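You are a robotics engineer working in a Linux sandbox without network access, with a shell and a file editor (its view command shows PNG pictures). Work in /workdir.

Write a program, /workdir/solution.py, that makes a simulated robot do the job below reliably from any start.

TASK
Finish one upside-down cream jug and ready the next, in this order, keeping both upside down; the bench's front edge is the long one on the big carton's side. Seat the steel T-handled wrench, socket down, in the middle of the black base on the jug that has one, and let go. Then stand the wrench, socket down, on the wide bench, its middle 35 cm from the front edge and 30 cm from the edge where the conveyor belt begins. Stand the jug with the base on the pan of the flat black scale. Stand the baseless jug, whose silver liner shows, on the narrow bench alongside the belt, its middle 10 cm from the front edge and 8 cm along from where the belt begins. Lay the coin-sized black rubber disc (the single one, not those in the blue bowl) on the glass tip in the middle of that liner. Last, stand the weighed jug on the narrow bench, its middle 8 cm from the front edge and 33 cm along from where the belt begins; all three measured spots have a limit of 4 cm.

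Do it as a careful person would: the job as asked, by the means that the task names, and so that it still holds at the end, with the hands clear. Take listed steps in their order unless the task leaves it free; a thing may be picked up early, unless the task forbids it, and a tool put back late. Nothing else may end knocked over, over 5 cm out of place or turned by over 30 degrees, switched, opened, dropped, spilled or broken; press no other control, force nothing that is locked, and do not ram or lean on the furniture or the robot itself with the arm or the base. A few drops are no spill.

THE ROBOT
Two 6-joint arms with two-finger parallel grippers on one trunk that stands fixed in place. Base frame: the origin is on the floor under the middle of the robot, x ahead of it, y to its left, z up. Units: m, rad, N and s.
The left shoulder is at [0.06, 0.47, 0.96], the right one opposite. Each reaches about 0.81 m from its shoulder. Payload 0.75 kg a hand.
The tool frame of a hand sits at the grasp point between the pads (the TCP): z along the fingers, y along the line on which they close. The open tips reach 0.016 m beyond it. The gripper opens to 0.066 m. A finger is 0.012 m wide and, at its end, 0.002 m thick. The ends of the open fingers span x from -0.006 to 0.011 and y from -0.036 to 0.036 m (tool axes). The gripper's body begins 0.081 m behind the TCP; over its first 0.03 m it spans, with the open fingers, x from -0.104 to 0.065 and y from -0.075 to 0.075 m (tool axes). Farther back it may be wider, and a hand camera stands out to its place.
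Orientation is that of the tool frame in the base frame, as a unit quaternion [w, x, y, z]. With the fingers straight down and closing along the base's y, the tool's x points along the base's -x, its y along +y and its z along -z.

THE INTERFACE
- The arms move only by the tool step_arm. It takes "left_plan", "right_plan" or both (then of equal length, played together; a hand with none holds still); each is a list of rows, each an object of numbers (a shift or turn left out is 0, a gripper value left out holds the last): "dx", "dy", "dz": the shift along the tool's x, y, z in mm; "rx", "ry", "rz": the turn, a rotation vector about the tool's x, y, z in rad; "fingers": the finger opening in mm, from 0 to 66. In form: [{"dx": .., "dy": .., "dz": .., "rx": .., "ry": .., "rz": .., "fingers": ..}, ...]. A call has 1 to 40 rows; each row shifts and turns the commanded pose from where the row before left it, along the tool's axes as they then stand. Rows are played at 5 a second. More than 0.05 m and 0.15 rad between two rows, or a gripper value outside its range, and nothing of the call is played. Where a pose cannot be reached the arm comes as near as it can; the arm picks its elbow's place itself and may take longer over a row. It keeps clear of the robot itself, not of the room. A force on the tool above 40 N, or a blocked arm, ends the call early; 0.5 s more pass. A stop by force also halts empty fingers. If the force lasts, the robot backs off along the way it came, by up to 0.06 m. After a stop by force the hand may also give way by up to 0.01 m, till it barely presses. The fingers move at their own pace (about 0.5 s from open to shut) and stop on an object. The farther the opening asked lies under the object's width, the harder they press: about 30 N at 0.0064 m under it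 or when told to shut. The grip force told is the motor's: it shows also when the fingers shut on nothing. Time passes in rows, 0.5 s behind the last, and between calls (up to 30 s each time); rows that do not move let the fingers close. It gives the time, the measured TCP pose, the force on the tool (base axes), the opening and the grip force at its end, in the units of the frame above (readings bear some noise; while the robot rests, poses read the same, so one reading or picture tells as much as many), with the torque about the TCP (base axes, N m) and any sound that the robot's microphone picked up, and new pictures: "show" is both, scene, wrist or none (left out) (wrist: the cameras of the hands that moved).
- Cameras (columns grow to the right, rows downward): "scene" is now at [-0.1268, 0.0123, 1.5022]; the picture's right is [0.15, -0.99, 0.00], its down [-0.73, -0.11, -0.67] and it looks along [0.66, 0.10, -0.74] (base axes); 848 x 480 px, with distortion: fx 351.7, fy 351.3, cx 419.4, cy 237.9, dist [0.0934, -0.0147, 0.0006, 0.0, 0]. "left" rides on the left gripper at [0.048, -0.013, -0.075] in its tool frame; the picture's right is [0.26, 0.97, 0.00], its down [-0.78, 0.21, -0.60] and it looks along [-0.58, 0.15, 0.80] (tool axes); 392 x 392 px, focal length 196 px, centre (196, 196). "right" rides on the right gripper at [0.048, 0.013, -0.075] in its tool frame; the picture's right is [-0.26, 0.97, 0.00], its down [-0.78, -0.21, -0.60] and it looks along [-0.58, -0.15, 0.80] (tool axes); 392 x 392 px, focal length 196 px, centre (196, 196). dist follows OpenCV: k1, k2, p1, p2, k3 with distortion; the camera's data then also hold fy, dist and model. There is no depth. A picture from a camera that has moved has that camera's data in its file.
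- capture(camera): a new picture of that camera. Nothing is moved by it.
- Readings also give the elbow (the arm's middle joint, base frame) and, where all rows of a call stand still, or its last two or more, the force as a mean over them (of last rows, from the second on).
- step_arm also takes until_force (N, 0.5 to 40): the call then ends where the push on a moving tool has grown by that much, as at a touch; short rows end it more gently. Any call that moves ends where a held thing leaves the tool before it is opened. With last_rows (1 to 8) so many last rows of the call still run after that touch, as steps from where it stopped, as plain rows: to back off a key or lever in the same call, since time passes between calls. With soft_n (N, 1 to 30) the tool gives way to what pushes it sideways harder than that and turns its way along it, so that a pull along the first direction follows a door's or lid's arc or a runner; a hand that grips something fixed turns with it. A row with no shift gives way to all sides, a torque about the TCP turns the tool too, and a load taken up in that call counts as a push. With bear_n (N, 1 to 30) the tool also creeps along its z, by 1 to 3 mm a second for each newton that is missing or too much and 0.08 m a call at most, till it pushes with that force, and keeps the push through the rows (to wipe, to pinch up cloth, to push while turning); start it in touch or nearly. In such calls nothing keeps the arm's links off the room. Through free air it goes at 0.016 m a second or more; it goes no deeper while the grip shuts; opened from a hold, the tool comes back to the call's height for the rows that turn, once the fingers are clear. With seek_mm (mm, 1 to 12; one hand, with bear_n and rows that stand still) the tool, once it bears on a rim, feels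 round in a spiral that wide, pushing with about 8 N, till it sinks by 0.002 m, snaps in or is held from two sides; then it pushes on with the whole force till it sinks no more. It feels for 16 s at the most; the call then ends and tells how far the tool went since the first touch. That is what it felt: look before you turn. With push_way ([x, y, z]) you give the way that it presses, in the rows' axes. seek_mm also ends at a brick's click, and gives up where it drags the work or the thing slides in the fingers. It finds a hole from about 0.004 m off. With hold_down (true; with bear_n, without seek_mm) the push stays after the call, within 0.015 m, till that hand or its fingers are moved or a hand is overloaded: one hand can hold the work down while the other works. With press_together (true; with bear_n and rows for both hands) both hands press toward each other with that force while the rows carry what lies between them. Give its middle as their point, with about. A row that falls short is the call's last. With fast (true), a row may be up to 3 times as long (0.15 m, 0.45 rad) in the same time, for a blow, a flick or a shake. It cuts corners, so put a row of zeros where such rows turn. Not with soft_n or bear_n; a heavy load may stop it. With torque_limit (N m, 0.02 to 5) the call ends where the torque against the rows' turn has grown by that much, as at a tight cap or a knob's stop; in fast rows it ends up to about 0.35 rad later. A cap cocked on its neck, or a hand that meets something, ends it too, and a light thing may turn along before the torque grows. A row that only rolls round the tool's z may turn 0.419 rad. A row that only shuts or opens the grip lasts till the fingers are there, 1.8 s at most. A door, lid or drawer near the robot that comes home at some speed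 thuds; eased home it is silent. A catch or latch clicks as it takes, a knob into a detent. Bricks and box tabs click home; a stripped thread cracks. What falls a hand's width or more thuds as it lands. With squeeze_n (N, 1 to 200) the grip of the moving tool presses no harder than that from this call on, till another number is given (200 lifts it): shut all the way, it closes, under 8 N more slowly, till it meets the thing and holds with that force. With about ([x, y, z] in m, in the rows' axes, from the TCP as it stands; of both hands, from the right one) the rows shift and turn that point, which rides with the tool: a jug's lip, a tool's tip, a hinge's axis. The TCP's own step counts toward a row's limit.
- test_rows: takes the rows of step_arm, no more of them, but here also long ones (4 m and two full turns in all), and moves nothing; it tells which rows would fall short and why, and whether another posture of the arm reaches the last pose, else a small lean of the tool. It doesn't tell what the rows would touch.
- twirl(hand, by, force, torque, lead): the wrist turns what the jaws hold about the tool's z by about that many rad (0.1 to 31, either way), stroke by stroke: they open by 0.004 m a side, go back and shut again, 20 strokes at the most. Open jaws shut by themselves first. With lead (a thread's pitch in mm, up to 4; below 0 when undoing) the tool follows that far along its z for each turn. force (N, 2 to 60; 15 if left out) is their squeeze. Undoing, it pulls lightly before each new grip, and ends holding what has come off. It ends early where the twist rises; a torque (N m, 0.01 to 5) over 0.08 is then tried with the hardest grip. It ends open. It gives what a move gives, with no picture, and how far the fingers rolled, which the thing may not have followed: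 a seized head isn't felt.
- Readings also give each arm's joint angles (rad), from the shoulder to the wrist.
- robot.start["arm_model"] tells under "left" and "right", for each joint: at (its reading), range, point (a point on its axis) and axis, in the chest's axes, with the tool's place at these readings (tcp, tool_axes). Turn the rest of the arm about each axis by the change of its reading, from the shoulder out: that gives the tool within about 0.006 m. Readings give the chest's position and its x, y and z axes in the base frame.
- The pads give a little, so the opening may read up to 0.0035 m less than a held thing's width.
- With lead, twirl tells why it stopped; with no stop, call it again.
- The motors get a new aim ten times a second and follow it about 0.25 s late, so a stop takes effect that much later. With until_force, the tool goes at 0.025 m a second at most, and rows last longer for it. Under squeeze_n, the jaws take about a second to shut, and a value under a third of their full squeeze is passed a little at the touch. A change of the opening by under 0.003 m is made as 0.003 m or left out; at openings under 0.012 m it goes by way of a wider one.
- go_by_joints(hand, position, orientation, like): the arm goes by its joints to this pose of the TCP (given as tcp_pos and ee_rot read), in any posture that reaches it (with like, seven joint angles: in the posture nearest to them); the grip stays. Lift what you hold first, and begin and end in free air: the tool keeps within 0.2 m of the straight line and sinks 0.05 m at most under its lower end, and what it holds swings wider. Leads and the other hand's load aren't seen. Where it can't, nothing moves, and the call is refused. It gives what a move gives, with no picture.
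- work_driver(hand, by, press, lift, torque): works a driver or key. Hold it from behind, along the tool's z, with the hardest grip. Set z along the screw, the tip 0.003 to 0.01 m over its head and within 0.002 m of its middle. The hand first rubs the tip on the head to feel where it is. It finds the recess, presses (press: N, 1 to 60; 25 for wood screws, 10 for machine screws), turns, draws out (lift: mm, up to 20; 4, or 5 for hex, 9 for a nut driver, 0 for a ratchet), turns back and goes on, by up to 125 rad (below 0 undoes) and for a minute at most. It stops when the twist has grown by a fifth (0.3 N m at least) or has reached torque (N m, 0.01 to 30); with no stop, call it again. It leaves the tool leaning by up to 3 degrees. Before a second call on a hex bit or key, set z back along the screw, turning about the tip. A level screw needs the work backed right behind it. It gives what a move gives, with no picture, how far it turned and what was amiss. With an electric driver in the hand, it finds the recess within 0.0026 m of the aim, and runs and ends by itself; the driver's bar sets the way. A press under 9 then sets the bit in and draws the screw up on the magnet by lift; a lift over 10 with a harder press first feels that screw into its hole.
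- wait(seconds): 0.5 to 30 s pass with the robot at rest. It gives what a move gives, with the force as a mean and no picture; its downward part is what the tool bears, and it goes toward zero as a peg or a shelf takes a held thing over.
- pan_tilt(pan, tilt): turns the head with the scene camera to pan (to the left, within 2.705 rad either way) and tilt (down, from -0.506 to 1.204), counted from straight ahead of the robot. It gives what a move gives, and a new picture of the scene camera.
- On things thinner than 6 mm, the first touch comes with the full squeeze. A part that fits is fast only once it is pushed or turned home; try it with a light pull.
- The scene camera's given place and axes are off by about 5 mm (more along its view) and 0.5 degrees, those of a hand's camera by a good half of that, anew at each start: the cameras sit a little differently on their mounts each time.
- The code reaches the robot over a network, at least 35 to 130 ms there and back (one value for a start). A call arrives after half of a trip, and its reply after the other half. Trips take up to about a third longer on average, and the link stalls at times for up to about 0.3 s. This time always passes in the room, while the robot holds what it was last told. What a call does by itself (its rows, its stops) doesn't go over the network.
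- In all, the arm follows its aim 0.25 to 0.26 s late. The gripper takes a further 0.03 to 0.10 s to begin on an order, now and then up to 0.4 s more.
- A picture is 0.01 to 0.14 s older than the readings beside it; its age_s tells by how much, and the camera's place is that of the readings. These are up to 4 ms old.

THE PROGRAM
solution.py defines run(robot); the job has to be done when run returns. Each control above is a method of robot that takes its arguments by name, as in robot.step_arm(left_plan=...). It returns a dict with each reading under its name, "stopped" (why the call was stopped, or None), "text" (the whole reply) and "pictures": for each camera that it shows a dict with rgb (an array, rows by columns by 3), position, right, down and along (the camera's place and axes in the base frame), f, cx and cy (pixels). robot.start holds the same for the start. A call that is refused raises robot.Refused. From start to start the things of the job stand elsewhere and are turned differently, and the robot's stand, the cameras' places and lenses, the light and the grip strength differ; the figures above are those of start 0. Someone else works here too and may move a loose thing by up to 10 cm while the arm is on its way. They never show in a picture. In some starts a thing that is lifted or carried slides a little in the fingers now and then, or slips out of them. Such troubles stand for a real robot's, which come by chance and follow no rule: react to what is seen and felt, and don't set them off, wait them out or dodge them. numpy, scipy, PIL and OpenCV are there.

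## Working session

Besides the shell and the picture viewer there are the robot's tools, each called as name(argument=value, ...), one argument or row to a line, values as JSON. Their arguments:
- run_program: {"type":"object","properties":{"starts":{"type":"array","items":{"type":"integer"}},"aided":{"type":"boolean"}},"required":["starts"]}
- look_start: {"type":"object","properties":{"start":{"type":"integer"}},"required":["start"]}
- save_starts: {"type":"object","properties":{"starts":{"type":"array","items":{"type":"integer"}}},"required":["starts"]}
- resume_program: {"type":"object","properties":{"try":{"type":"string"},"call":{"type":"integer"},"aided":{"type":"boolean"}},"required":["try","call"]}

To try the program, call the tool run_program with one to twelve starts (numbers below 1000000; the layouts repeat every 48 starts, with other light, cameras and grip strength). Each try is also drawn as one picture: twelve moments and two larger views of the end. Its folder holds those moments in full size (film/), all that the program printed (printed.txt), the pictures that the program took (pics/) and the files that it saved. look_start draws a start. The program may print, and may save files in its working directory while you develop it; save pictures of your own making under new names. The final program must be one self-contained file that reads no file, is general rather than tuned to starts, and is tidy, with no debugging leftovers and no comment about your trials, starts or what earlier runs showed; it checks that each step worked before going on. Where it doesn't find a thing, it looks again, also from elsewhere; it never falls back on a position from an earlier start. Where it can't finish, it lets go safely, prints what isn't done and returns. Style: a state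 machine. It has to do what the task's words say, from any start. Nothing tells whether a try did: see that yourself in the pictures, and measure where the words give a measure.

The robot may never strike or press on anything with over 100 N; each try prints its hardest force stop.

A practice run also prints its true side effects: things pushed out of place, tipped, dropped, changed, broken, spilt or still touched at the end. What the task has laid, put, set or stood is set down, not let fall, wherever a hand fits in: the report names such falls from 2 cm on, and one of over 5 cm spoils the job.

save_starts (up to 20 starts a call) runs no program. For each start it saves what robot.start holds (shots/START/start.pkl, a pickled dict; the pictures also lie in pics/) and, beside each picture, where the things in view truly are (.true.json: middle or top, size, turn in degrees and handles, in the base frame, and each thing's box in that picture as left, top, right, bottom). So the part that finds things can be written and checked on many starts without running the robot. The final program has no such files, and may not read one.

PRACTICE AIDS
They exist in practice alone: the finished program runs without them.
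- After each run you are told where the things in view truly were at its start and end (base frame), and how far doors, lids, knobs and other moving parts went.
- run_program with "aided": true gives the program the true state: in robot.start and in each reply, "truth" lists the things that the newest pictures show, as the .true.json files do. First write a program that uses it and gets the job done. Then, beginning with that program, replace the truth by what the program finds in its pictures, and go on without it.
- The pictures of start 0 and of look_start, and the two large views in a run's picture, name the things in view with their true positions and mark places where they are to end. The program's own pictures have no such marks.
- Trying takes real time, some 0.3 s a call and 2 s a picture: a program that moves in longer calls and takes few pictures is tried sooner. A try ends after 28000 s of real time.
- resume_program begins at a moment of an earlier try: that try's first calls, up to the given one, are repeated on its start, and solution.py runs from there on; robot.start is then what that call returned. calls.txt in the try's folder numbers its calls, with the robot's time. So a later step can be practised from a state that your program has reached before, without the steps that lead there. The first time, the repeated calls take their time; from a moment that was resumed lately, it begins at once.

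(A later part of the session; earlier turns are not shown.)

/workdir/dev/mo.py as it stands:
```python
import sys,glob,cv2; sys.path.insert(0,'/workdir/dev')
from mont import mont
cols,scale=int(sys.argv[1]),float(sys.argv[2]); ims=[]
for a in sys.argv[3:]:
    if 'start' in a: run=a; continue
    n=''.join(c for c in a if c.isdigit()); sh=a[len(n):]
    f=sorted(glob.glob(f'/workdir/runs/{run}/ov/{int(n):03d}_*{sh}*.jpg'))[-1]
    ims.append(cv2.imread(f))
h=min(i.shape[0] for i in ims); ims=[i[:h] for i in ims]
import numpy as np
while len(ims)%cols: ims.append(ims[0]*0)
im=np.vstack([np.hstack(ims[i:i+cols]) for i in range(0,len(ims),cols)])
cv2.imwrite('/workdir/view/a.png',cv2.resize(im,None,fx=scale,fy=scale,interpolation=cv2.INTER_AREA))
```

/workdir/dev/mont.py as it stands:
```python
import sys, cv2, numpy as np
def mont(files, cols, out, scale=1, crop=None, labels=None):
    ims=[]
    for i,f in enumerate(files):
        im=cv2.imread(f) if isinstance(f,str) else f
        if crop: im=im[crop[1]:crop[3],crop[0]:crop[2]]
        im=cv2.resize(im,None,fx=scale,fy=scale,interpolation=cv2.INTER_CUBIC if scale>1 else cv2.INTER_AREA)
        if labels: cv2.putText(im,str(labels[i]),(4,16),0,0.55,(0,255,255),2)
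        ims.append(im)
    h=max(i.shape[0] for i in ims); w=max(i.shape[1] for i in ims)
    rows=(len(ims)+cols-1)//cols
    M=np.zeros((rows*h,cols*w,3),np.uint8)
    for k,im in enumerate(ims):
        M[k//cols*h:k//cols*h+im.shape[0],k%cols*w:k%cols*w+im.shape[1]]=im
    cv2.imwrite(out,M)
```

```bash
cd /workdir && ./py dev/mo.py 3 1.5 051_start34 52WrenchedJug 56WrenchedJug 66WrenchedJug 70WrenchedJug 81WrenchedJug 93WrenchedJug 2>&1 | tail -3; cat dev/seen.py; cat dev/replay.py
```

```text
import sys,glob; sys.path.insert(0,'/workdir/dev')
from job import *; import rec, draw; from mont import mont
np.set_printoptions(linewidth=200,suppress=True,precision=1)
def sights(run,shape=None):
    L=rec.load('/workdir/runs/'+run,notes=True); calls=[x for x in L if x[0]!='note']; out=[]
    for n,k,r in L:
        if n=='note' and k['tag']=='see' and (shape is None or k['shape'] in shape):
            r=calls[k['n']][2]; h=[c for c in r['pictures'] if c!='scene'][0]
            k=dict(k,run=run,hand=h,pic=r['pictures'][h],truth=r.get('truth'),reply=r); out.append(k)
    return out
def view_of(k):
    v=View(k['pic'],Pose(*k['cam'])); v.free=np.unpackbits(k['free'])[:392*392].reshape(392,392); return v
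def pose_of(k): return Pose(*(k['seen'][0] if k['seen'] else k['near']))
def crop(v,things,point,half,k=4,g=.7):
    im=draw.overlay(v,things,k,g); c=((v.project(point)+.5)*k).astype(int); h=half*k
    return np.pad(im,((h,h),(h,h),(0,0)))[max(c[1],0):max(c[1],0)+2*h,max(c[0],0):max(c[0],0)+2*h].copy()
import sys,glob,os,importlib.util; sys.path.insert(0,'/workdir/dev')
import rec, numpy as np
np.set_printoptions(linewidth=200,suppress=True,precision=3)
class End(BaseException): pass
class Fake:
    class Refused(Exception): pass
    def __init__(s,L,stop): s.L=L; s.n=0; s.start=L[0][2]; s.stop=stop
    def __getattr__(s,name):
        def call(**kw):
            if s.n>=min(s.stop,len(s.L)-1): raise End
            if name=='go_by_joints' and (s.L[s.n+1][0]!=name or np.abs(np.subtract(kw['position'],s.L[s.n+1][1]['position'])).max()>1e-6): raise s.Refused('replayed')
            s.n+=1; assert s.L[s.n][0]==name,(s.n,name,s.L[s.n][0]); return s.L[s.n][2]
        return call
def path(run): return run if run.startswith('runs') else sorted(glob.glob('/workdir/runs/'+run+('' if 'start' in run else '*')))[0]
def module(run,own=True):
    f=path(run)+'/job.py' if own else '/workdir/dev/job.py'
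    sp=importlib.util.spec_from_file_location('jobm',f); m=importlib.util.module_from_spec(sp); sp.loader.exec_module(m); return m
def replay(run,stop,m=None,hook=None):
    m=m or module(run); L=rec.load(path(run)); F=Fake(L,stop); J=m.Job(F)
    if hook: hook(m,J,F)
    try: J.run()
    except End: pass
    return m,J,F
```

View /workdir/view/a.png

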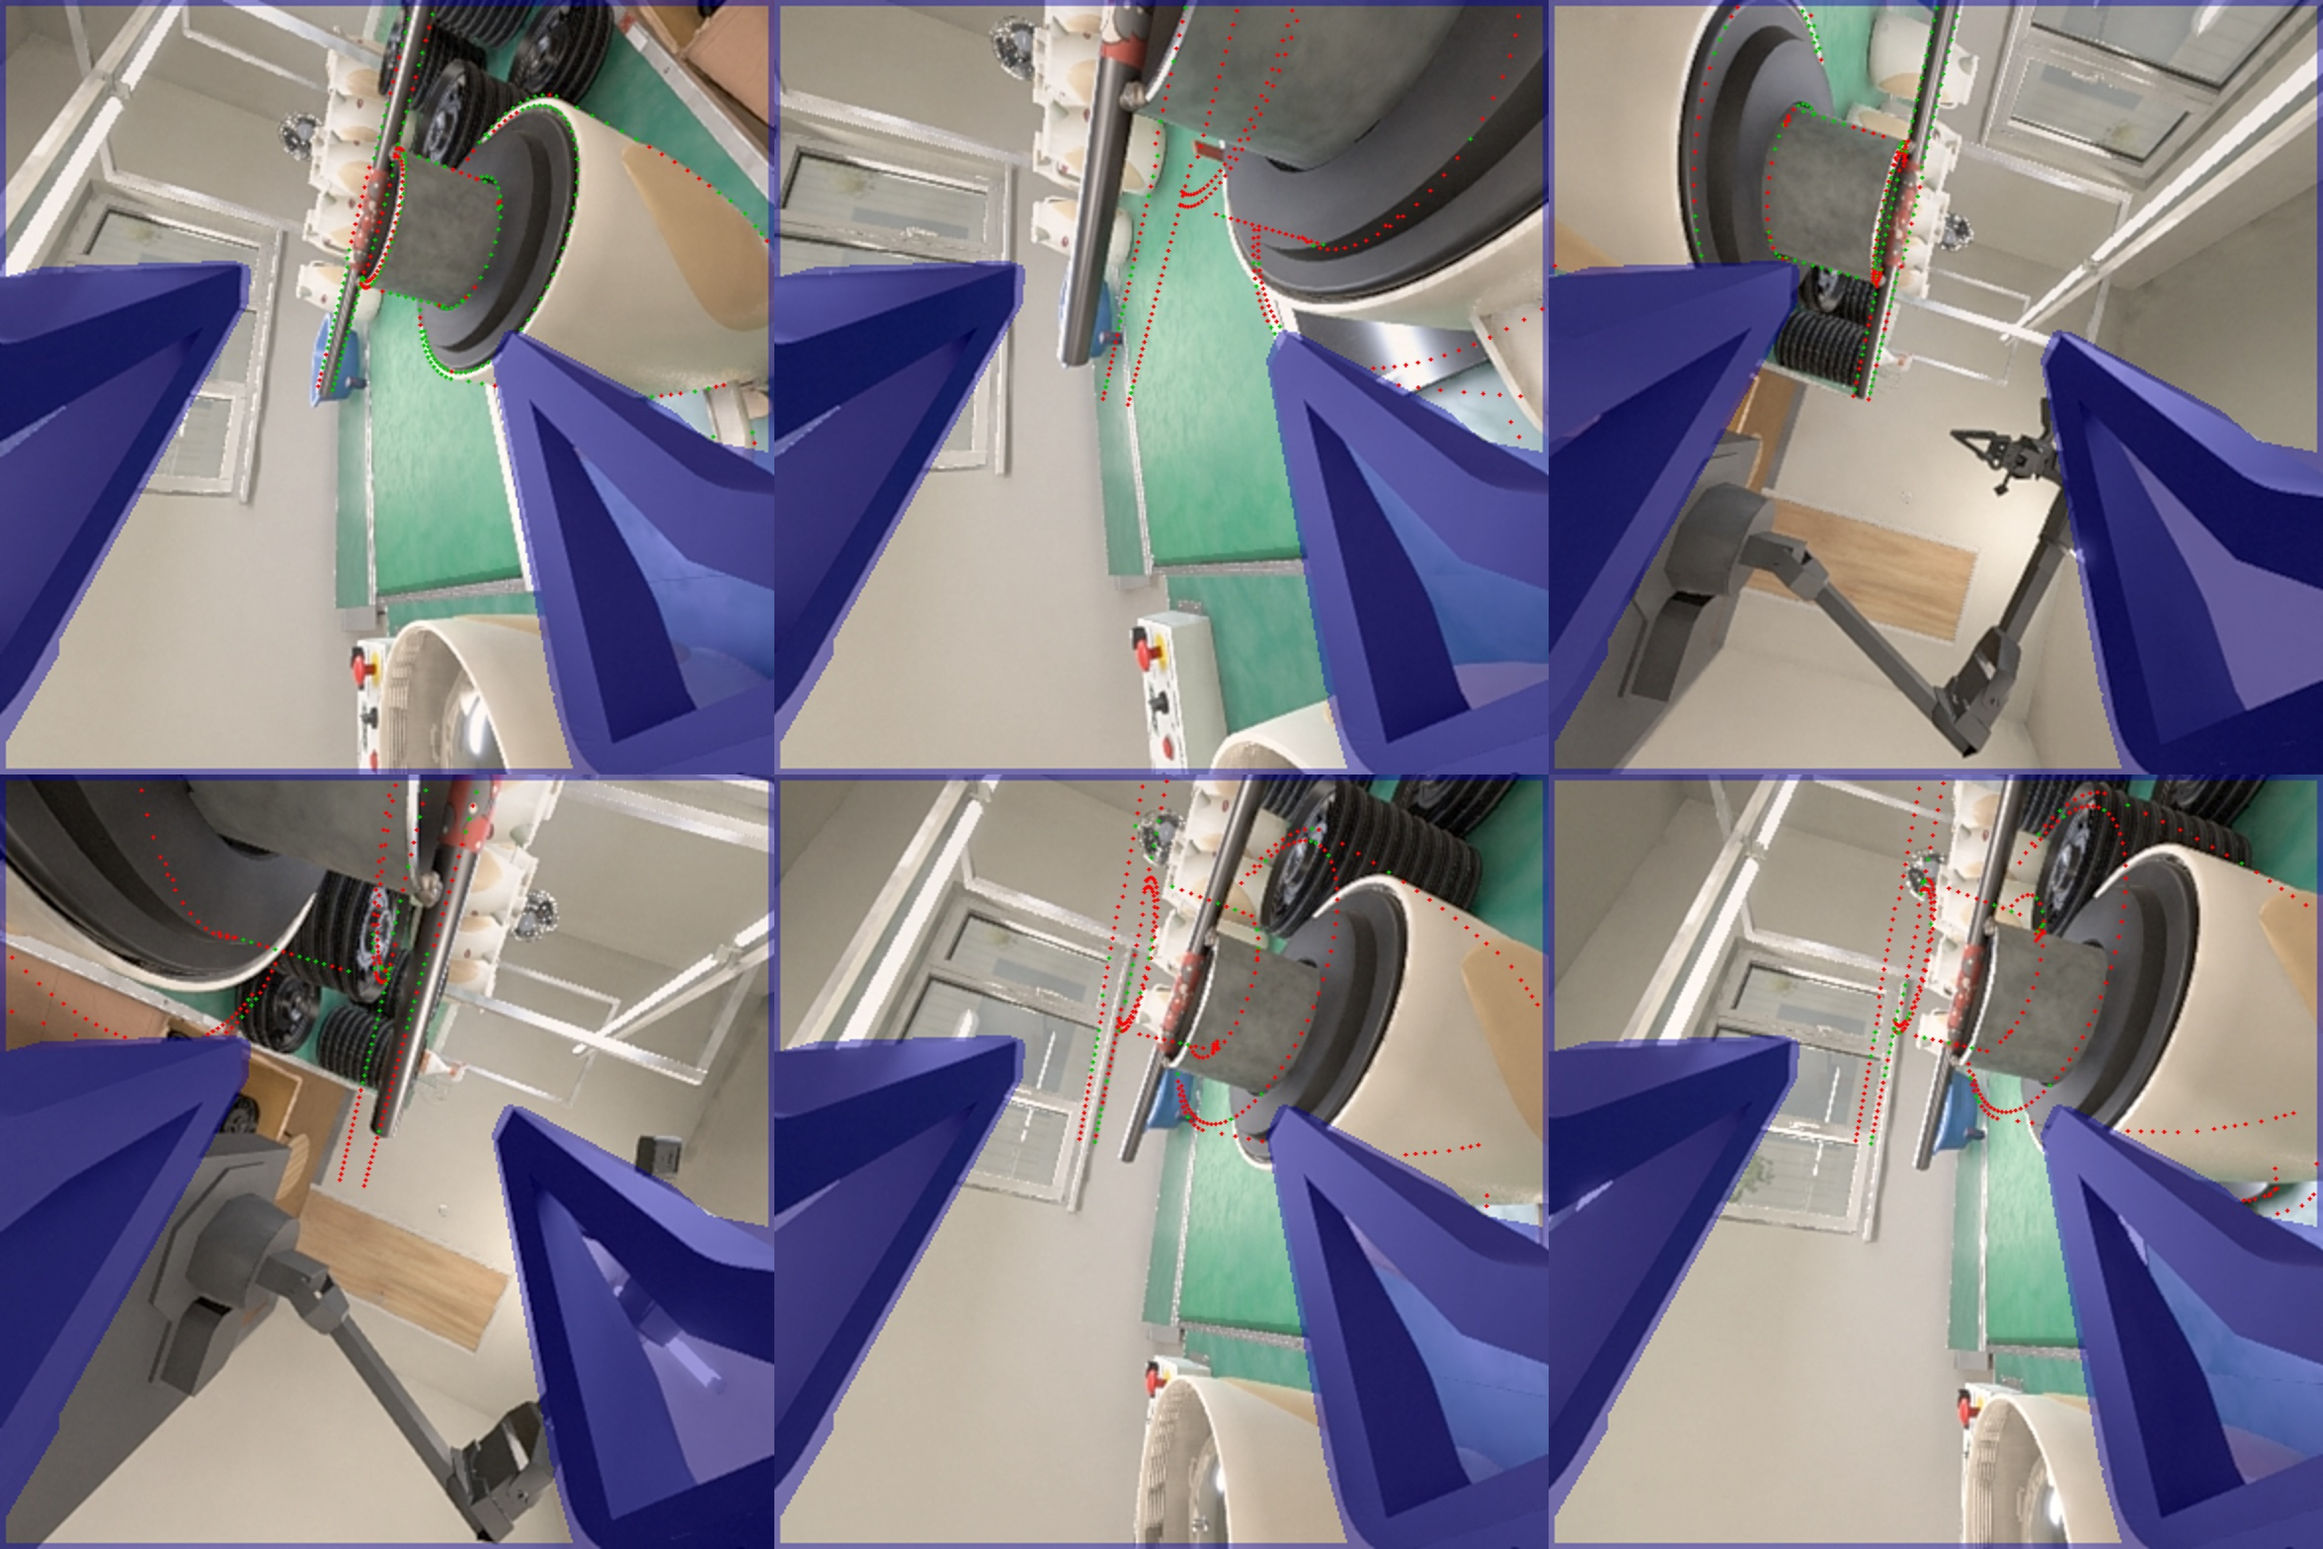

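```bash
cd /workdir && cmp solution.py solution_run050.py && echo same && wc -l src/*.py && cat src/p5*.py
```

```text
same
   106 src/p0_head.py
   446 src/p1_shapes.py
   243 src/p2_vision.py
   414 src/p3_arm.py
    68 src/p4_holds.py
   471 src/p5_cell.py
   378 src/p6_job.py
  2126 total


# ---------------------------------------------------------------- looking and handling

SHAPES = {"based": BasedJug(), "baseless": BaselessJug(), "stack": Stack(), "wrench": Wrench(), "disc": Disc(),
          "scale": Scale()}
JUG_OF = {"wrench": "based", "disc": "baseless"}
BENCH_HEIGHT = 0.72
GAZES = [(0.0, 0.8), (0.25, 0.7), (-0.25, 0.9)]
LOOKOUTS = [("right", 0.22, -0.3), ("right", 0.2, -0.12), ("right", 0.2, -0.48),
            ("left", 0.25, 0.1), ("left", 0.3, 0.32)]
# For the left hand: x, y, z, yaw and lean of poses that put the fingers before various backgrounds.
BACKDROPS = [(0.38, 0.3, 1.16, -0.5, 0.2), (0.38, 0.5, 1.2, 0.0, 1.05), (0.28, 0.52, 1.15, 0.0, 0.1),
             (0.4, 0.35, 1.16, 0.5, 0.2), (0.38, 0.5, 1.2, -0.4, 0.9), (0.42, 0.25, 1.16, -1.0, 0.4)]
HEAD_SPREAD = [0.02, 0.02, 0.015, 0.005, 0.005, 0.1]
HAND_SPREAD = [0.02, 0.02, 0.015, 0.04, 0.04, 0.06]
CLOSE_SPREAD = [0.006, 0.006, 0.004, 0.012, 0.012, 0.01]


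class Cell:
    """The robot at the bench: where the things are, and how they are found, taken and set down.

    Poses are kept as the head's camera finds them; each arm adds its own offset."""

    def __init__(self, robot):
        self.link = Link(robot)
        self.arms = {hand: Arm(self.link, hand) for hand in SIDE}
        self.bench = None
        self.things = {}           # the poses of those that no hand holds
        self.riding = {}           # the poses, in its frame, of those that were seen to lie on a jug
        self.false_leads = []      # names and poses of things that a hand did not find there
        self.tried_holds = []

    def holder(self, name):
        return next((arm for arm in self.arms.values() if arm.load and arm.load.name == name), None)

    def on_jug(self, name):
        return name in self.things and self.things[name].p[2] > BENCH_HEIGHT + 0.1

    def pan(self):
        return self.things["scale"] @ upright(Scale.middle + Scale.top * UP)

    # ---- the head's camera

    def head_views(self):
        """Pictures from one gaze after another, each brought in line with the bench."""
        for pan, tilt in GAZES:
            view = View(self.link.call("pan_tilt", pan=pan, tilt=tilt)["pictures"]["scene"])
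            near = self.bench or upright((0.33, 0.0, BENCH_HEIGHT))
            extent = (0.03, 0.03, 0.0) if self.bench else (0.2, 0.32, 0.0)
            seen = find(view, Bench(), near, extent, [0.02, 0.02, 0.0005, 0.002, 0.002, 0.05])
            if seen:
                self.bench = self.bench or upright(seen.pose.p, seen.pose.yaw())
                view.pose = self.bench @ upright(seen.pose.p, seen.pose.yaw()).inverse() @ view.pose
                yield view

    def unblocked(self, view, name, pose, offset=0.0):
        """The view less the things that may hide the named one at the pose, and less its lookalikes."""
        def distance(key, at):
            return length(at.put(SHAPES[key].top * UP) - view.pose.p)

        others = [(key, at.shifted(offset)) for key, at in self.things.items() if key != name]
        hiding = [(SHAPES[key], at) for key, at in others if at.p[2] + SHAPES[key].top > pose.p[2] + 0.05
                  and (name == "disc" or distance(key, at) < distance(name, pose))]
        leads = [at.shifted(offset) for key, at in self.false_leads if key == name]
        lookalikes = [(SHAPES[name], at) for at in leads if sum(length(at.p - other.p) < 0.02 for other in leads) > 1]
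        return view.without(*hiding, *lookalikes)

    def spot_in(self, view, name, near, extent, swing):
        """The pose of a thing in the head's picture, slid along the line of sight to the height of near."""
        shape, view = SHAPES[name], self.unblocked(view, name, near)
        seen = find(view, shape, near, (*extent, 0), HEAD_SPREAD, swing, 5 if extent[0] > 0.1 else 2)
        if not seen or seen.share < 0.55:
            return None
        middle, eye = seen.pose.put(shape.top / 2 * UP), view.pose.p
        middle = eye + (middle - eye) * (near.p[2] + shape.top / 2 - eye[2]) / (middle[2] - eye[2])
        if any(SHAPES[key].gap(at.local(middle)) < -0.025 for key, at in self.things.items() if key != name):
            return None
        return upright(middle - shape.top / 2 * UP, seen.pose.yaw())

    def spot(self, view, name):
        """Looks where the thing was left, and then all over the bench."""
        places = [(self.things[name], (0.03, 0.03), 0.2)] if name in self.things and not self.on_jug(name) else []
        if name == "wrench" and "based" in self.things:
            places.append((self.things["based"].shifted(BasedJug.SEAT * UP), (0.02, 0.02), np.pi))
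        if name == "based" and "scale" in self.things:
            places.append((self.pan(), (0.04, 0.04), np.pi))
        places.append((self.bench @ upright((0.24, 0.0, 0.0)), (0.24, 0.48 if name == "disc" else 0.56), np.pi))
        for place in places:
            pose = self.spot_in(view, name, *place)
            if pose:
                self.things[name] = pose
                return True
        return False

    def survey(self, *needed):
        """Finds the tall things and the needed ones anew; what the head misses, the hands look for."""
        self.park()
        missing = [name for name in SHAPES if (name in needed or SHAPES[name].top > 0.05)
                   and not self.holder(name) and name not in self.riding]
        for view in self.head_views():
            missing = [name for name in missing if not self.spot(view, name)]
            if not set(missing) & set(needed):
                break
        if not self.bench:
            raise Trouble("the bench is not in sight")
        for name in set(missing) & set(needed):
            self.hunt(name)
        for name, pose in self.riding.items():
            self.things[name] = self.things[JUG_OF[name]] @ pose

    # ---- the hands' cameras

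    def calibrate(self, arm):
        """Measures the camera's mount against the fingers, which show best in a blend of several pictures."""
        pictures, sightings, side = [arm.picture()], [], SIDE[arm.hand]
        stated = arm.read_pose().inverse() @ camera_of(pictures[0])
        for x, y, z, yaw, lean in BACKDROPS:
            self.travel(arm, fingers_down((x, y * side, z), yaw * side, lean))
            newest = arm.picture()
            sightings += [find_fingers([newest, *others], stated, arm.width())
                          for count in range(3) for others in combinations(pictures, count)]
            pictures.append(newest)
            best = max(sightings, key=Sighting.merit)
            if best.share > 0.9:
                break
        if best.share < 0.7:
            raise Trouble(f"the {arm.hand} camera does not show the fingers")
        arm.mount = best.pose.inverse() @ stated

    def vantage(self, arm, tool, point, distance):
        """A pose like the tool's, with the wrist bent the same way, from which the point shows above the fingers."""
        toward, options = unit(np.cross(tool.R[:, 2], (point - arm.shoulder) * [1, 1, 0])), []
        like = arm.solve(tool)
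        for lean, share in grid([0.0, 0.15, 0.3, 0.45], [1.0, 0.85, 0.7]):
            R = turn(lean * toward) @ tool.R
            pose = Pose(point - R @ (arm.mount.p + share * distance * np.array([-0.17, 0.0, 1.0])), R)
            cost = arm.strain(pose, like) + 4 * lean + 8 * (1 - share)
            if cost < 12 and self.room(arm, arm.solve(pose, like)) > 0.015:
                options.append((-cost, pose))
        return leading(options, 1)[0] if options else backed(tool, 0.09)

    def hunt(self, name):
        """Looks for a thing from above, from one place after another."""
        for hand, *place in LOOKOUTS:
            arm = self.arms[hand]
            near = (self.bench @ upright((*place, 0.0))).shifted(arm.offset)
            self.park(but=arm)
            self.travel(arm, self.vantage(arm, fingers_down(near.p, -0.3 * SIDE[hand], 0.15), near.p, 0.46))
            view = self.unblocked(arm.look(), name, near, arm.offset)
            seen = find(view, SHAPES[name], near, (0.15, 0.15, 0), HAND_SPREAD, np.pi, 5)
            if seen and seen.share > 0.55 and (name != "wrench" or seen.count > 100):
                pose = seen.pose if name == "disc" else arm.level(seen.pose)
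                self.things[name] = upright((*(pose.p - arm.offset)[:2], BENCH_HEIGHT), pose.yaw())
                return
        self.false_leads.clear()
        if JUG_OF.get(name) in self.things:    # the next look goes to its jug
            self.things[name] = self.things[JUG_OF[name]].shifted(SHAPES[JUG_OF[name]].SEAT * UP)
        raise Lost(f"the {name} is not to be found")

    def measure(self, arm, name, extent, view=None):
        """The pose of a thing as this hand finds it, up to extent from where it is thought to be.

        What lies on a jug is measured together with that jug."""
        view = self.unblocked(view or arm.look(), name, self.things[name].shifted(arm.offset), arm.offset)
        if arm.load:
            view = view.without((arm.load.shape, arm.tool() @ arm.load.pose))
        if name not in self.riding:
            return self.locate(arm, name, SHAPES[name], extent, view)
        shape, swing = (WrenchedJug(self.riding[name]), 0.12) if name == "wrench" else (BaselessJug(), 0.0)
        pose = self.locate(arm, JUG_OF[name], shape, extent, view, swing) @ self.riding[name]
        self.things[name] = pose.shifted(-arm.offset)
        return pose

    def locate(self, arm, name, shape, extent, view, swing=0.12):
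        """Finds an upright thing in a hand's picture and corrects that arm's offset.

        It also corrects the skew where all of the thing shows large: the disc from near, the others from afar,
        and a jug from just above it."""
        near, far, is_disc = self.things[name].shifted(arm.offset), extent > 0.02, name == "disc"
        spread, swaying = np.array(HAND_SPREAD if far else CLOSE_SPREAD), far and not is_disc
        if not isinstance(shape, Jug):
            spread[3:] = np.maximum(spread[3:], [0.07, 0.07, 0.05] if is_disc else [0.04, 0.04, 0.05])
        elif arm.is_laden():
            spread[3:5] = np.maximum(spread[3:5], 0.02)
        extents = (extent, extent, 0.018 if swaying else min(extent, 0.01))
        seen = find(view, shape, near, extents, spread, swing * far, 3 if far else 2, 0.07 * swaying)
        if not seen:
            self.false_leads += [(name, self.things[name])] * (far and is_disc)
            raise Trouble(f"the {name} is not where it was")
        if far != is_disc or arm.is_laden():
            pose = arm.level(seen.pose)
        else:
            pose = seen.pose.turned(-seen.pose.tilt(), seen.pose.put(shape.top * UP))
        arm.offset = pose.p - self.things[name].p
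        self.things[name] = upright(self.things[name].p, pose.yaw())
        return pose

    def check_load(self, arm, view=None):
        """Makes sure that the hand still holds its load, and measures how that sits in the fingers.

        A load that has swung too far to be levelled keeps its former turn: it rights itself when it is set down."""
        load, tool = arm.load, arm.tool()
        if not arm.holds():
            raise Trouble(f"the {load.name} has slipped from the fingers")
        shape = SHAPES[load.name].gripped(arm.width(), load.pose.R[1])
        seen = find_held(view or arm.look(), shape, tool, tool @ load.pose)
        if seen.share > shape.held_share and seen.count >= 15:
            pose = tool.inverse() @ seen.pose
            is_askew = length((load.hold.tool @ pose).tilt()) > load.hold.play
            arm.load = load._replace(shape=shape, pose=Pose(pose.p, load.pose.R) if is_askew else pose,
                                     is_askew=is_askew)

    # ---- getting about

    def gaps(self, points, but=None):
        """How near the points come to each of the things, to the jig and to the bench."""
        gaps = [SHAPES[name].room(pose.local(points)).min() for name, pose in self.things.items() if name != but]
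        if self.bench:
            gaps.append(Bench().room(self.bench.local(points)).min())
        return np.array([*gaps, points[:, 2].min() - BENCH_HEIGHT + 0.01])

    def clearance(self, points, but=None):
        return self.gaps(points, but).min()

    def room(self, arm, q):
        """The least distance of the arm, its fingers and its load from the things and the bench."""
        tool = arm.tool(q)
        points = [arm.body(q), tool.put(grid([0.004], [-0.04, 0.0, 0.04], [0.016, -0.03]))]
        if arm.load:
            points.append((tool @ arm.load.pose).put(arm.load.shape.skin()))
        return self.clearance(np.vstack(points) - arm.offset)

    def raised(self, arm, q, height, least):
        """Joint angles with the tool lifted to a height, and drawn in by least or as far as the reach needs."""
        tool = arm.tool(q)
        inward = unit((arm.shoulder - tool.p) * [1, 1, 0])
        for d in np.arange(least, 0.26, 0.02) if height > tool.p[2] else ():
            high = arm.solve(tool.shifted((height - tool.p[2]) * UP + d * inward), q)
            if margin(high) > 0.06 and arm.stretch(high) < (max(0.54, arm.stretch(q) - 0.005) if arm.load else 0.57):
                return high
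        return q

    def routes(self, arm, start, end):
        """Lists of joint angles that lead from start to end, the lowest first, each with the room that it may lack."""
        bends_over = bool(start[4] * end[4] < 0)
        for share in (0.85, 0.7, 0.55) if arm.is_overdrawn(start) or (arm.is_laden() and bends_over) else ():
            folded = start if bends_over else arm.folded(start)
            swivelled = np.r_[end[0], folded[1:]]
            drawn_in = swivelled + share * (end - swivelled)
            drawn_in[1] = max(drawn_in[1], start[1])
            drawn_in = arm.oriented(drawn_in, arm.forward(end).R, end)
            straight = [np.r_[swivelled[:3], q[3], 0.0, q[5]] for q in (start, drawn_in)]    # keeps the load level
            yield [start, folded, swivelled, *straight * bends_over, drawn_in, end], 0.018
        first, last = arm.tool(start), arm.tool(end)
        for inward in (0.0, 0.015, 0.03, 0.045) if arm.load and not arm.is_laden() else ():
            brink = arm.solve(last.shifted(0.6 * (first.p - last.p) * [1, 1, 0]), end)
            if margin(brink) > 0.06:    # the light disc goes no higher than its goal
                yield [start, self.raised(arm, start, (first.p[2] + last.p[2]) / 2, inward), brink, end], 0.008
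        low = max(first.p[2], last.p[2]) + 0.03
        heights = [(0, 0), (0, low), (low, low), (0, HIGH), (HIGH, 0), (HIGH, HIGH), (HIGH + 0.08, HIGH + 0.08)]
        for (out, home), inward in product(heights, (0.0, 0.06, 0.12)):
            yield [start, self.raised(arm, start, out, inward), self.raised(arm, end, home, inward), end], 0.0
        for inward in (0.0, 0.03, 0.06):    # by steps, so as to keep to a straight line in a gap between the jugs
            out, home = ([self.raised(arm, q, HIGH - below, inward * (1 - 3 * below)) for below in (0.24, 0.12, 0.0)]
                         for q in (start, end))
            yield [start, *out, *home[::-1], end], 0.0

    def travel(self, arm, goal, then=None):
        """Goes to a pose in free air, over the things if they are in the way, in a posture that suits the next."""
        start, routes = arm.joints(), []
        end = arm.solve(goal, arm.posture(then or goal, start if arm.load else None))
        if margin(end) < 0.01:
            raise Trouble(f"the {arm.hand} arm cannot reach {np.round(goal.p, 2)}")
        for stops, allowed in self.routes(arm, start, end):
            path = [start] + [q for a, b in zip(stops, stops[1:]) if a is not b
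                              for q in arm.swung(a, b, 0.16 if arm.load else 0.25)]
            rooms, places = np.array([self.room(arm, q) for q in path]), np.array([arm.tool(q).p for q in path])
            from_ends = [rooms[k] - 0.004 + 0.15 * length(places - places[k]) for k in (0, -1)]
            routes.append(((np.minimum(np.minimum(*from_ends), 0.035) - rooms).max(), len(routes), path[1:]))
            if routes[-1][0] <= allowed:
                break
        lack, _, path = min(routes)
        if lack > 0.02:
            raise Trouble(f"the {arm.hand} arm has no free way")
        arm.swing(path, fingers=WIDE_OPEN if not arm.load and rooms[0] > 0.01 else None)

    def park(self, but=None):
        for arm in self.arms.values():
            rest = fingers_down((0.28, 0.52 * SIDE[arm.hand], 1.15), 0.0, 0.1)
            if arm.load:
                rest = Pose(rest.p, turn(wrap(-bearing(-arm.tool().R[:, 0])) * UP) @ arm.tool().R)
            if arm is not but and length(arm.tool().p - rest.p) > 0.04:
                self.travel(arm, rest)

    # ---- taking and setting down

    def choose(self, name, goals, holds=None):
        """The arm, hold and goal that suit best, or None. The goals come as (pose, cost)."""
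        pose, options = self.things[name], []
        for arm in self.arms.values():
            tried = [hold.tool for *who, hold in self.tried_holds if who == [arm, name]]
            for hold in holds or HOLDS[name]:
                tool = pose.shifted(arm.offset) @ hold.tool
                _, sloping, leaning = tool.R[2] - hold.tool.R[2]
                cost = hold.cost + arm.strain(tool) + 15 * abs(sloping) + 8 * max(leaning, 0)
                if cost < 14:
                    cost += 0.3 * arm.strain(backed(tool, 0.07)) + self.lifting_cost(arm, tool, name, hold)
                if cost < 14:
                    cost += 0.5 * min(sum(length(turn_of(other.R.T @ hold.tool.R)) < 0.3 for other in tried), 3)
                    options.append((cost + self.crowding(arm, tool, name), arm, hold))
        best, choice = 28.0, None
        for cost, arm, hold in sorted(options, key=lambda option: option[0]):
            taken = arm.solve(pose.shifted(arm.offset) @ hold.tool)
            for goal, extra in goals:
                if cost + extra < best:
                    tool = goal.shifted(arm.offset) @ hold.tool
                    total = cost + extra + self.placing_cost(arm, tool, name, taken, best - cost - extra)
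                    if total < best:
                        best, choice = total, (arm, hold, goal)
        return choice

    def lifting_cost(self, arm, tool, name, hold):
        """From the bench, a load has to be lifted by the shoulder, which is too weak with the wrist far out.

        From a jug, the wrench should be carried near enough for the hand to reach the bench under it."""
        cost, q = 0.3 * arm.strain(tool.shifted(0.04 * UP)), arm.solve(tool)
        if name == "wrench" and self.on_jug(name):
            carried = arm.tool(arm.folded(q)) @ hold.tool.inverse()
            cost += 60 * max(length((carried.p - arm.shoulder)[:2]) - 0.62, 0)
        elif name != "disc":
            beyond = arm.wrist_reach(q) - LIFTING_REACH
            cost += 100 * max(beyond + 0.03, 0) + 500 * max(beyond, 0)
        return cost

    def placing_cost(self, arm, tool, name, before, enough=np.inf):
        """How hard it is to set a thing down with the tool at this pose, coming from the joint angles before."""
        q = arm.posture(tool, before)
        cost = arm.strain(tool, q) + 0.3 * arm.strain(tool.shifted(0.04 * UP), q)
        if cost >= enough:
            return cost
        cost += 0.3 * arm.strain(backed(tool, 0.06), q) + OVERTURN * (q[4] * before[4] < 0)
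        return cost + self.crowding(arm, tool, name)

    def crowding(self, arm, tool, name):
        """The cost of coming near the other things, at this pose or on the way in and out."""
        postures = [q for q in (arm.solve(tool), arm.solve(backed(tool, 0.06))) if q is not None]
        gaps = self.gaps(np.vstack([arm.body(q) for q in postures]) - arm.offset, name)
        return np.inf if gaps.min() < 0.006 else np.interp(gaps, [0.006, 0.018, 0.035], [6.5, 1.7, 0.0]).sum()

    def approach(self, arm, name, hold):
        """Brings the open fingers round a thing; gives its pose."""
        shape, pose = SHAPES[name], self.things[name].shifted(arm.offset)
        self.tried_holds.append((arm, name, hold))
        self.park(but=arm)
        distance = 0.27 if isinstance(shape, Jug) else 0.22
        self.travel(arm, self.vantage(arm, pose @ hold.tool, pose.put(shape.top * UP), distance), then=pose @ hold.tool)
        pose = self.measure(arm, name, 0.04)
        self.travel(arm, backed(pose @ hold.tool, 0.06), then=pose @ hold.tool)
        pose = self.measure(arm, name, 0.012)
        arm.move(backed(pose @ hold.tool, 0.04), fingers=hold.opening)
        if name == "disc":
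            return self.straddle_disc(arm, hold)
        arm.settle(backed(pose @ hold.tool, 0.04), 0.003)
        arm.move(backed(pose @ hold.tool, 0.008), speed=0.05)
        arm.settle(pose @ hold.tool, 0.002)
        arm.relax()
        return pose

    def take(self, arm, name, hold):
        pose = self.approach(arm, name, hold)
        held = arm.tool().inverse() @ pose
        width = arm.grip(0.0, hold.force)
        if name == "wrench" and width > hold.widths[1]:    # only the fingers' tips have got it
            arm.grip(hold.opening)
            arm.settle(backed(arm.tool(), -0.012), 0.002)
            arm.relax()
            width = arm.grip(0.0, hold.force)
        if not hold.widths[0] <= width <= hold.widths[1]:
            raise Trouble(f"the fingers did not shut on the {name} as they should")
        held = held.shifted((hold.tool.inverse().p - held.p) * LEFT + (name == "disc") * 0.0012 * held.R[:, 2])
        arm.load = Load(name, SHAPES[name], hold, held, pose, width, arm.sag.copy())
        self.things.pop(name)
        self.riding.pop(name, None)

    def straddle_disc(self, arm, hold):
        """Stands the open fingers' tips beside the disc, on what it lies on; gives the disc's pose."""
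        pose = self.measure(arm, "disc", 0.008)
        for press in (0.008, 0.009, 0.01, 0.011):
            arm.move((pose @ hold.tool).shifted(0.012 * UP), speed=0.04)
            arm.move((pose @ hold.tool).shifted(0.005 * UP), speed=0.03)
            arm.send([arm.aim.shifted(-press * UP)])
            arm.relax()
            pose = self.measure(arm, "disc", 0.006)
            back, aside, deep = (pose @ hold.tool).local(arm.tool().p)
            if -0.003 < back < 0.002 and abs(aside) < 0.0025 and deep > -0.0008:
                break
        return pose

    def holding(self, arm, pose):
        """The tool's pose that puts the load at the given one."""
        return pose @ arm.load.pose.inverse()

    def lift(self, arm, height):
        origin = arm.load.origin
        arm.rise(height)
        self.check_load(arm)
        lack = origin.p[2] + height - (arm.tool() @ arm.load.pose).p[2]
        if isinstance(arm.load.shape, Jug):
            arm.move(self.holding(arm, upright(origin.p + height * UP, origin.yaw())), speed=0.05)
        elif lack > 0.006:
            arm.rise(lack)
        if (arm.tool() @ arm.load.pose).p[2] < origin.p[2] + 0.3 * height:
            self.set_down(arm, height)
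            raise Trouble(f"the {arm.hand} arm cannot lift in this posture")

    def lift_clear(self, arm):
        """Lifts the load off what it may touch."""
        skin = (arm.tool() @ arm.load.pose).put(arm.load.shape.skin())
        if self.clearance(skin - arm.offset) < 0.014:
            with suppress(Trouble):
                arm.rise(0.028)

    def carry(self, arm, goal):
        """Takes the load to its goal and sets it down: a jug low over the bench, the others over what is in the way."""
        goal = goal.shifted(arm.offset)
        if isinstance(arm.load.shape, Jug):
            self.glide(arm, goal, max(goal.p[2], arm.load.origin.p[2]) + 0.02)
        else:
            self.travel(arm, self.holding(arm, goal.shifted(0.04 * UP)), then=self.holding(arm, goal))
        for height in (0.02, 0.012):
            self.check_load(arm)
            arm.move(self.holding(arm, goal.shifted(height * UP)), speed=0.04)
        self.set_down(arm, 0.04)

    def glide(self, arm, goal, height):
        """Carries the load upright and in a straight line, at the given level of its foot."""
        start = arm.tool() @ arm.load.pose
        yaw, by = start.yaw(), wrap(goal.yaw() - start.yaw())
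        way = [upright((*(start.p + (goal.p - start.p) * s)[:2], height), yaw + by * s) for s in np.arange(1, 6) / 5]
        arm.move(*[self.holding(arm, pose) for pose in way], speed=0.08)

    def set_down(self, arm, most):
        if not arm.touch_down(0.008 if isinstance(arm.load.shape, Jug) else 0.005, most):
            raise Trouble(f"nothing is under the {arm.load.name}")
        self.release(arm)

    def unload(self, arm):
        """Notes the load as standing on what is under it: its jug, the scale or the bench."""
        name, pose = arm.load.name, (arm.tool() @ arm.load.pose).shifted(-arm.offset)
        foot = np.r_[pose.p[:2], BENCH_HEIGHT]
        if name in JUG_OF and length((foot - self.things[JUG_OF[name]].p)[:2]) < Jug.RIM:
            foot[2] += SHAPES[JUG_OF[name]].SEAT
        elif "scale" in self.things and SHAPES["scale"].room(self.things["scale"].local(foot)) < 0:
            foot[2] += Scale.top
        self.things[name] = upright(foot, pose.yaw())
        arm.load, arm.sag = None, arm.load.sag

    def release(self, arm):
        opening = arm.load.hold.opening + arm.load.hold.parting
        self.unload(arm)
        self.withdraw(arm, opening)

    def withdraw(self, arm, opening):
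        """Opens the fingers and draws them back the way they came."""
        tool = arm.tool()
        arm.relax()
        arm.grip(opening)
        arm.move(backed(tool, 0.02), speed=0.04)
        with suppress(Trouble):
            arm.move(backed(tool, 0.06))
```

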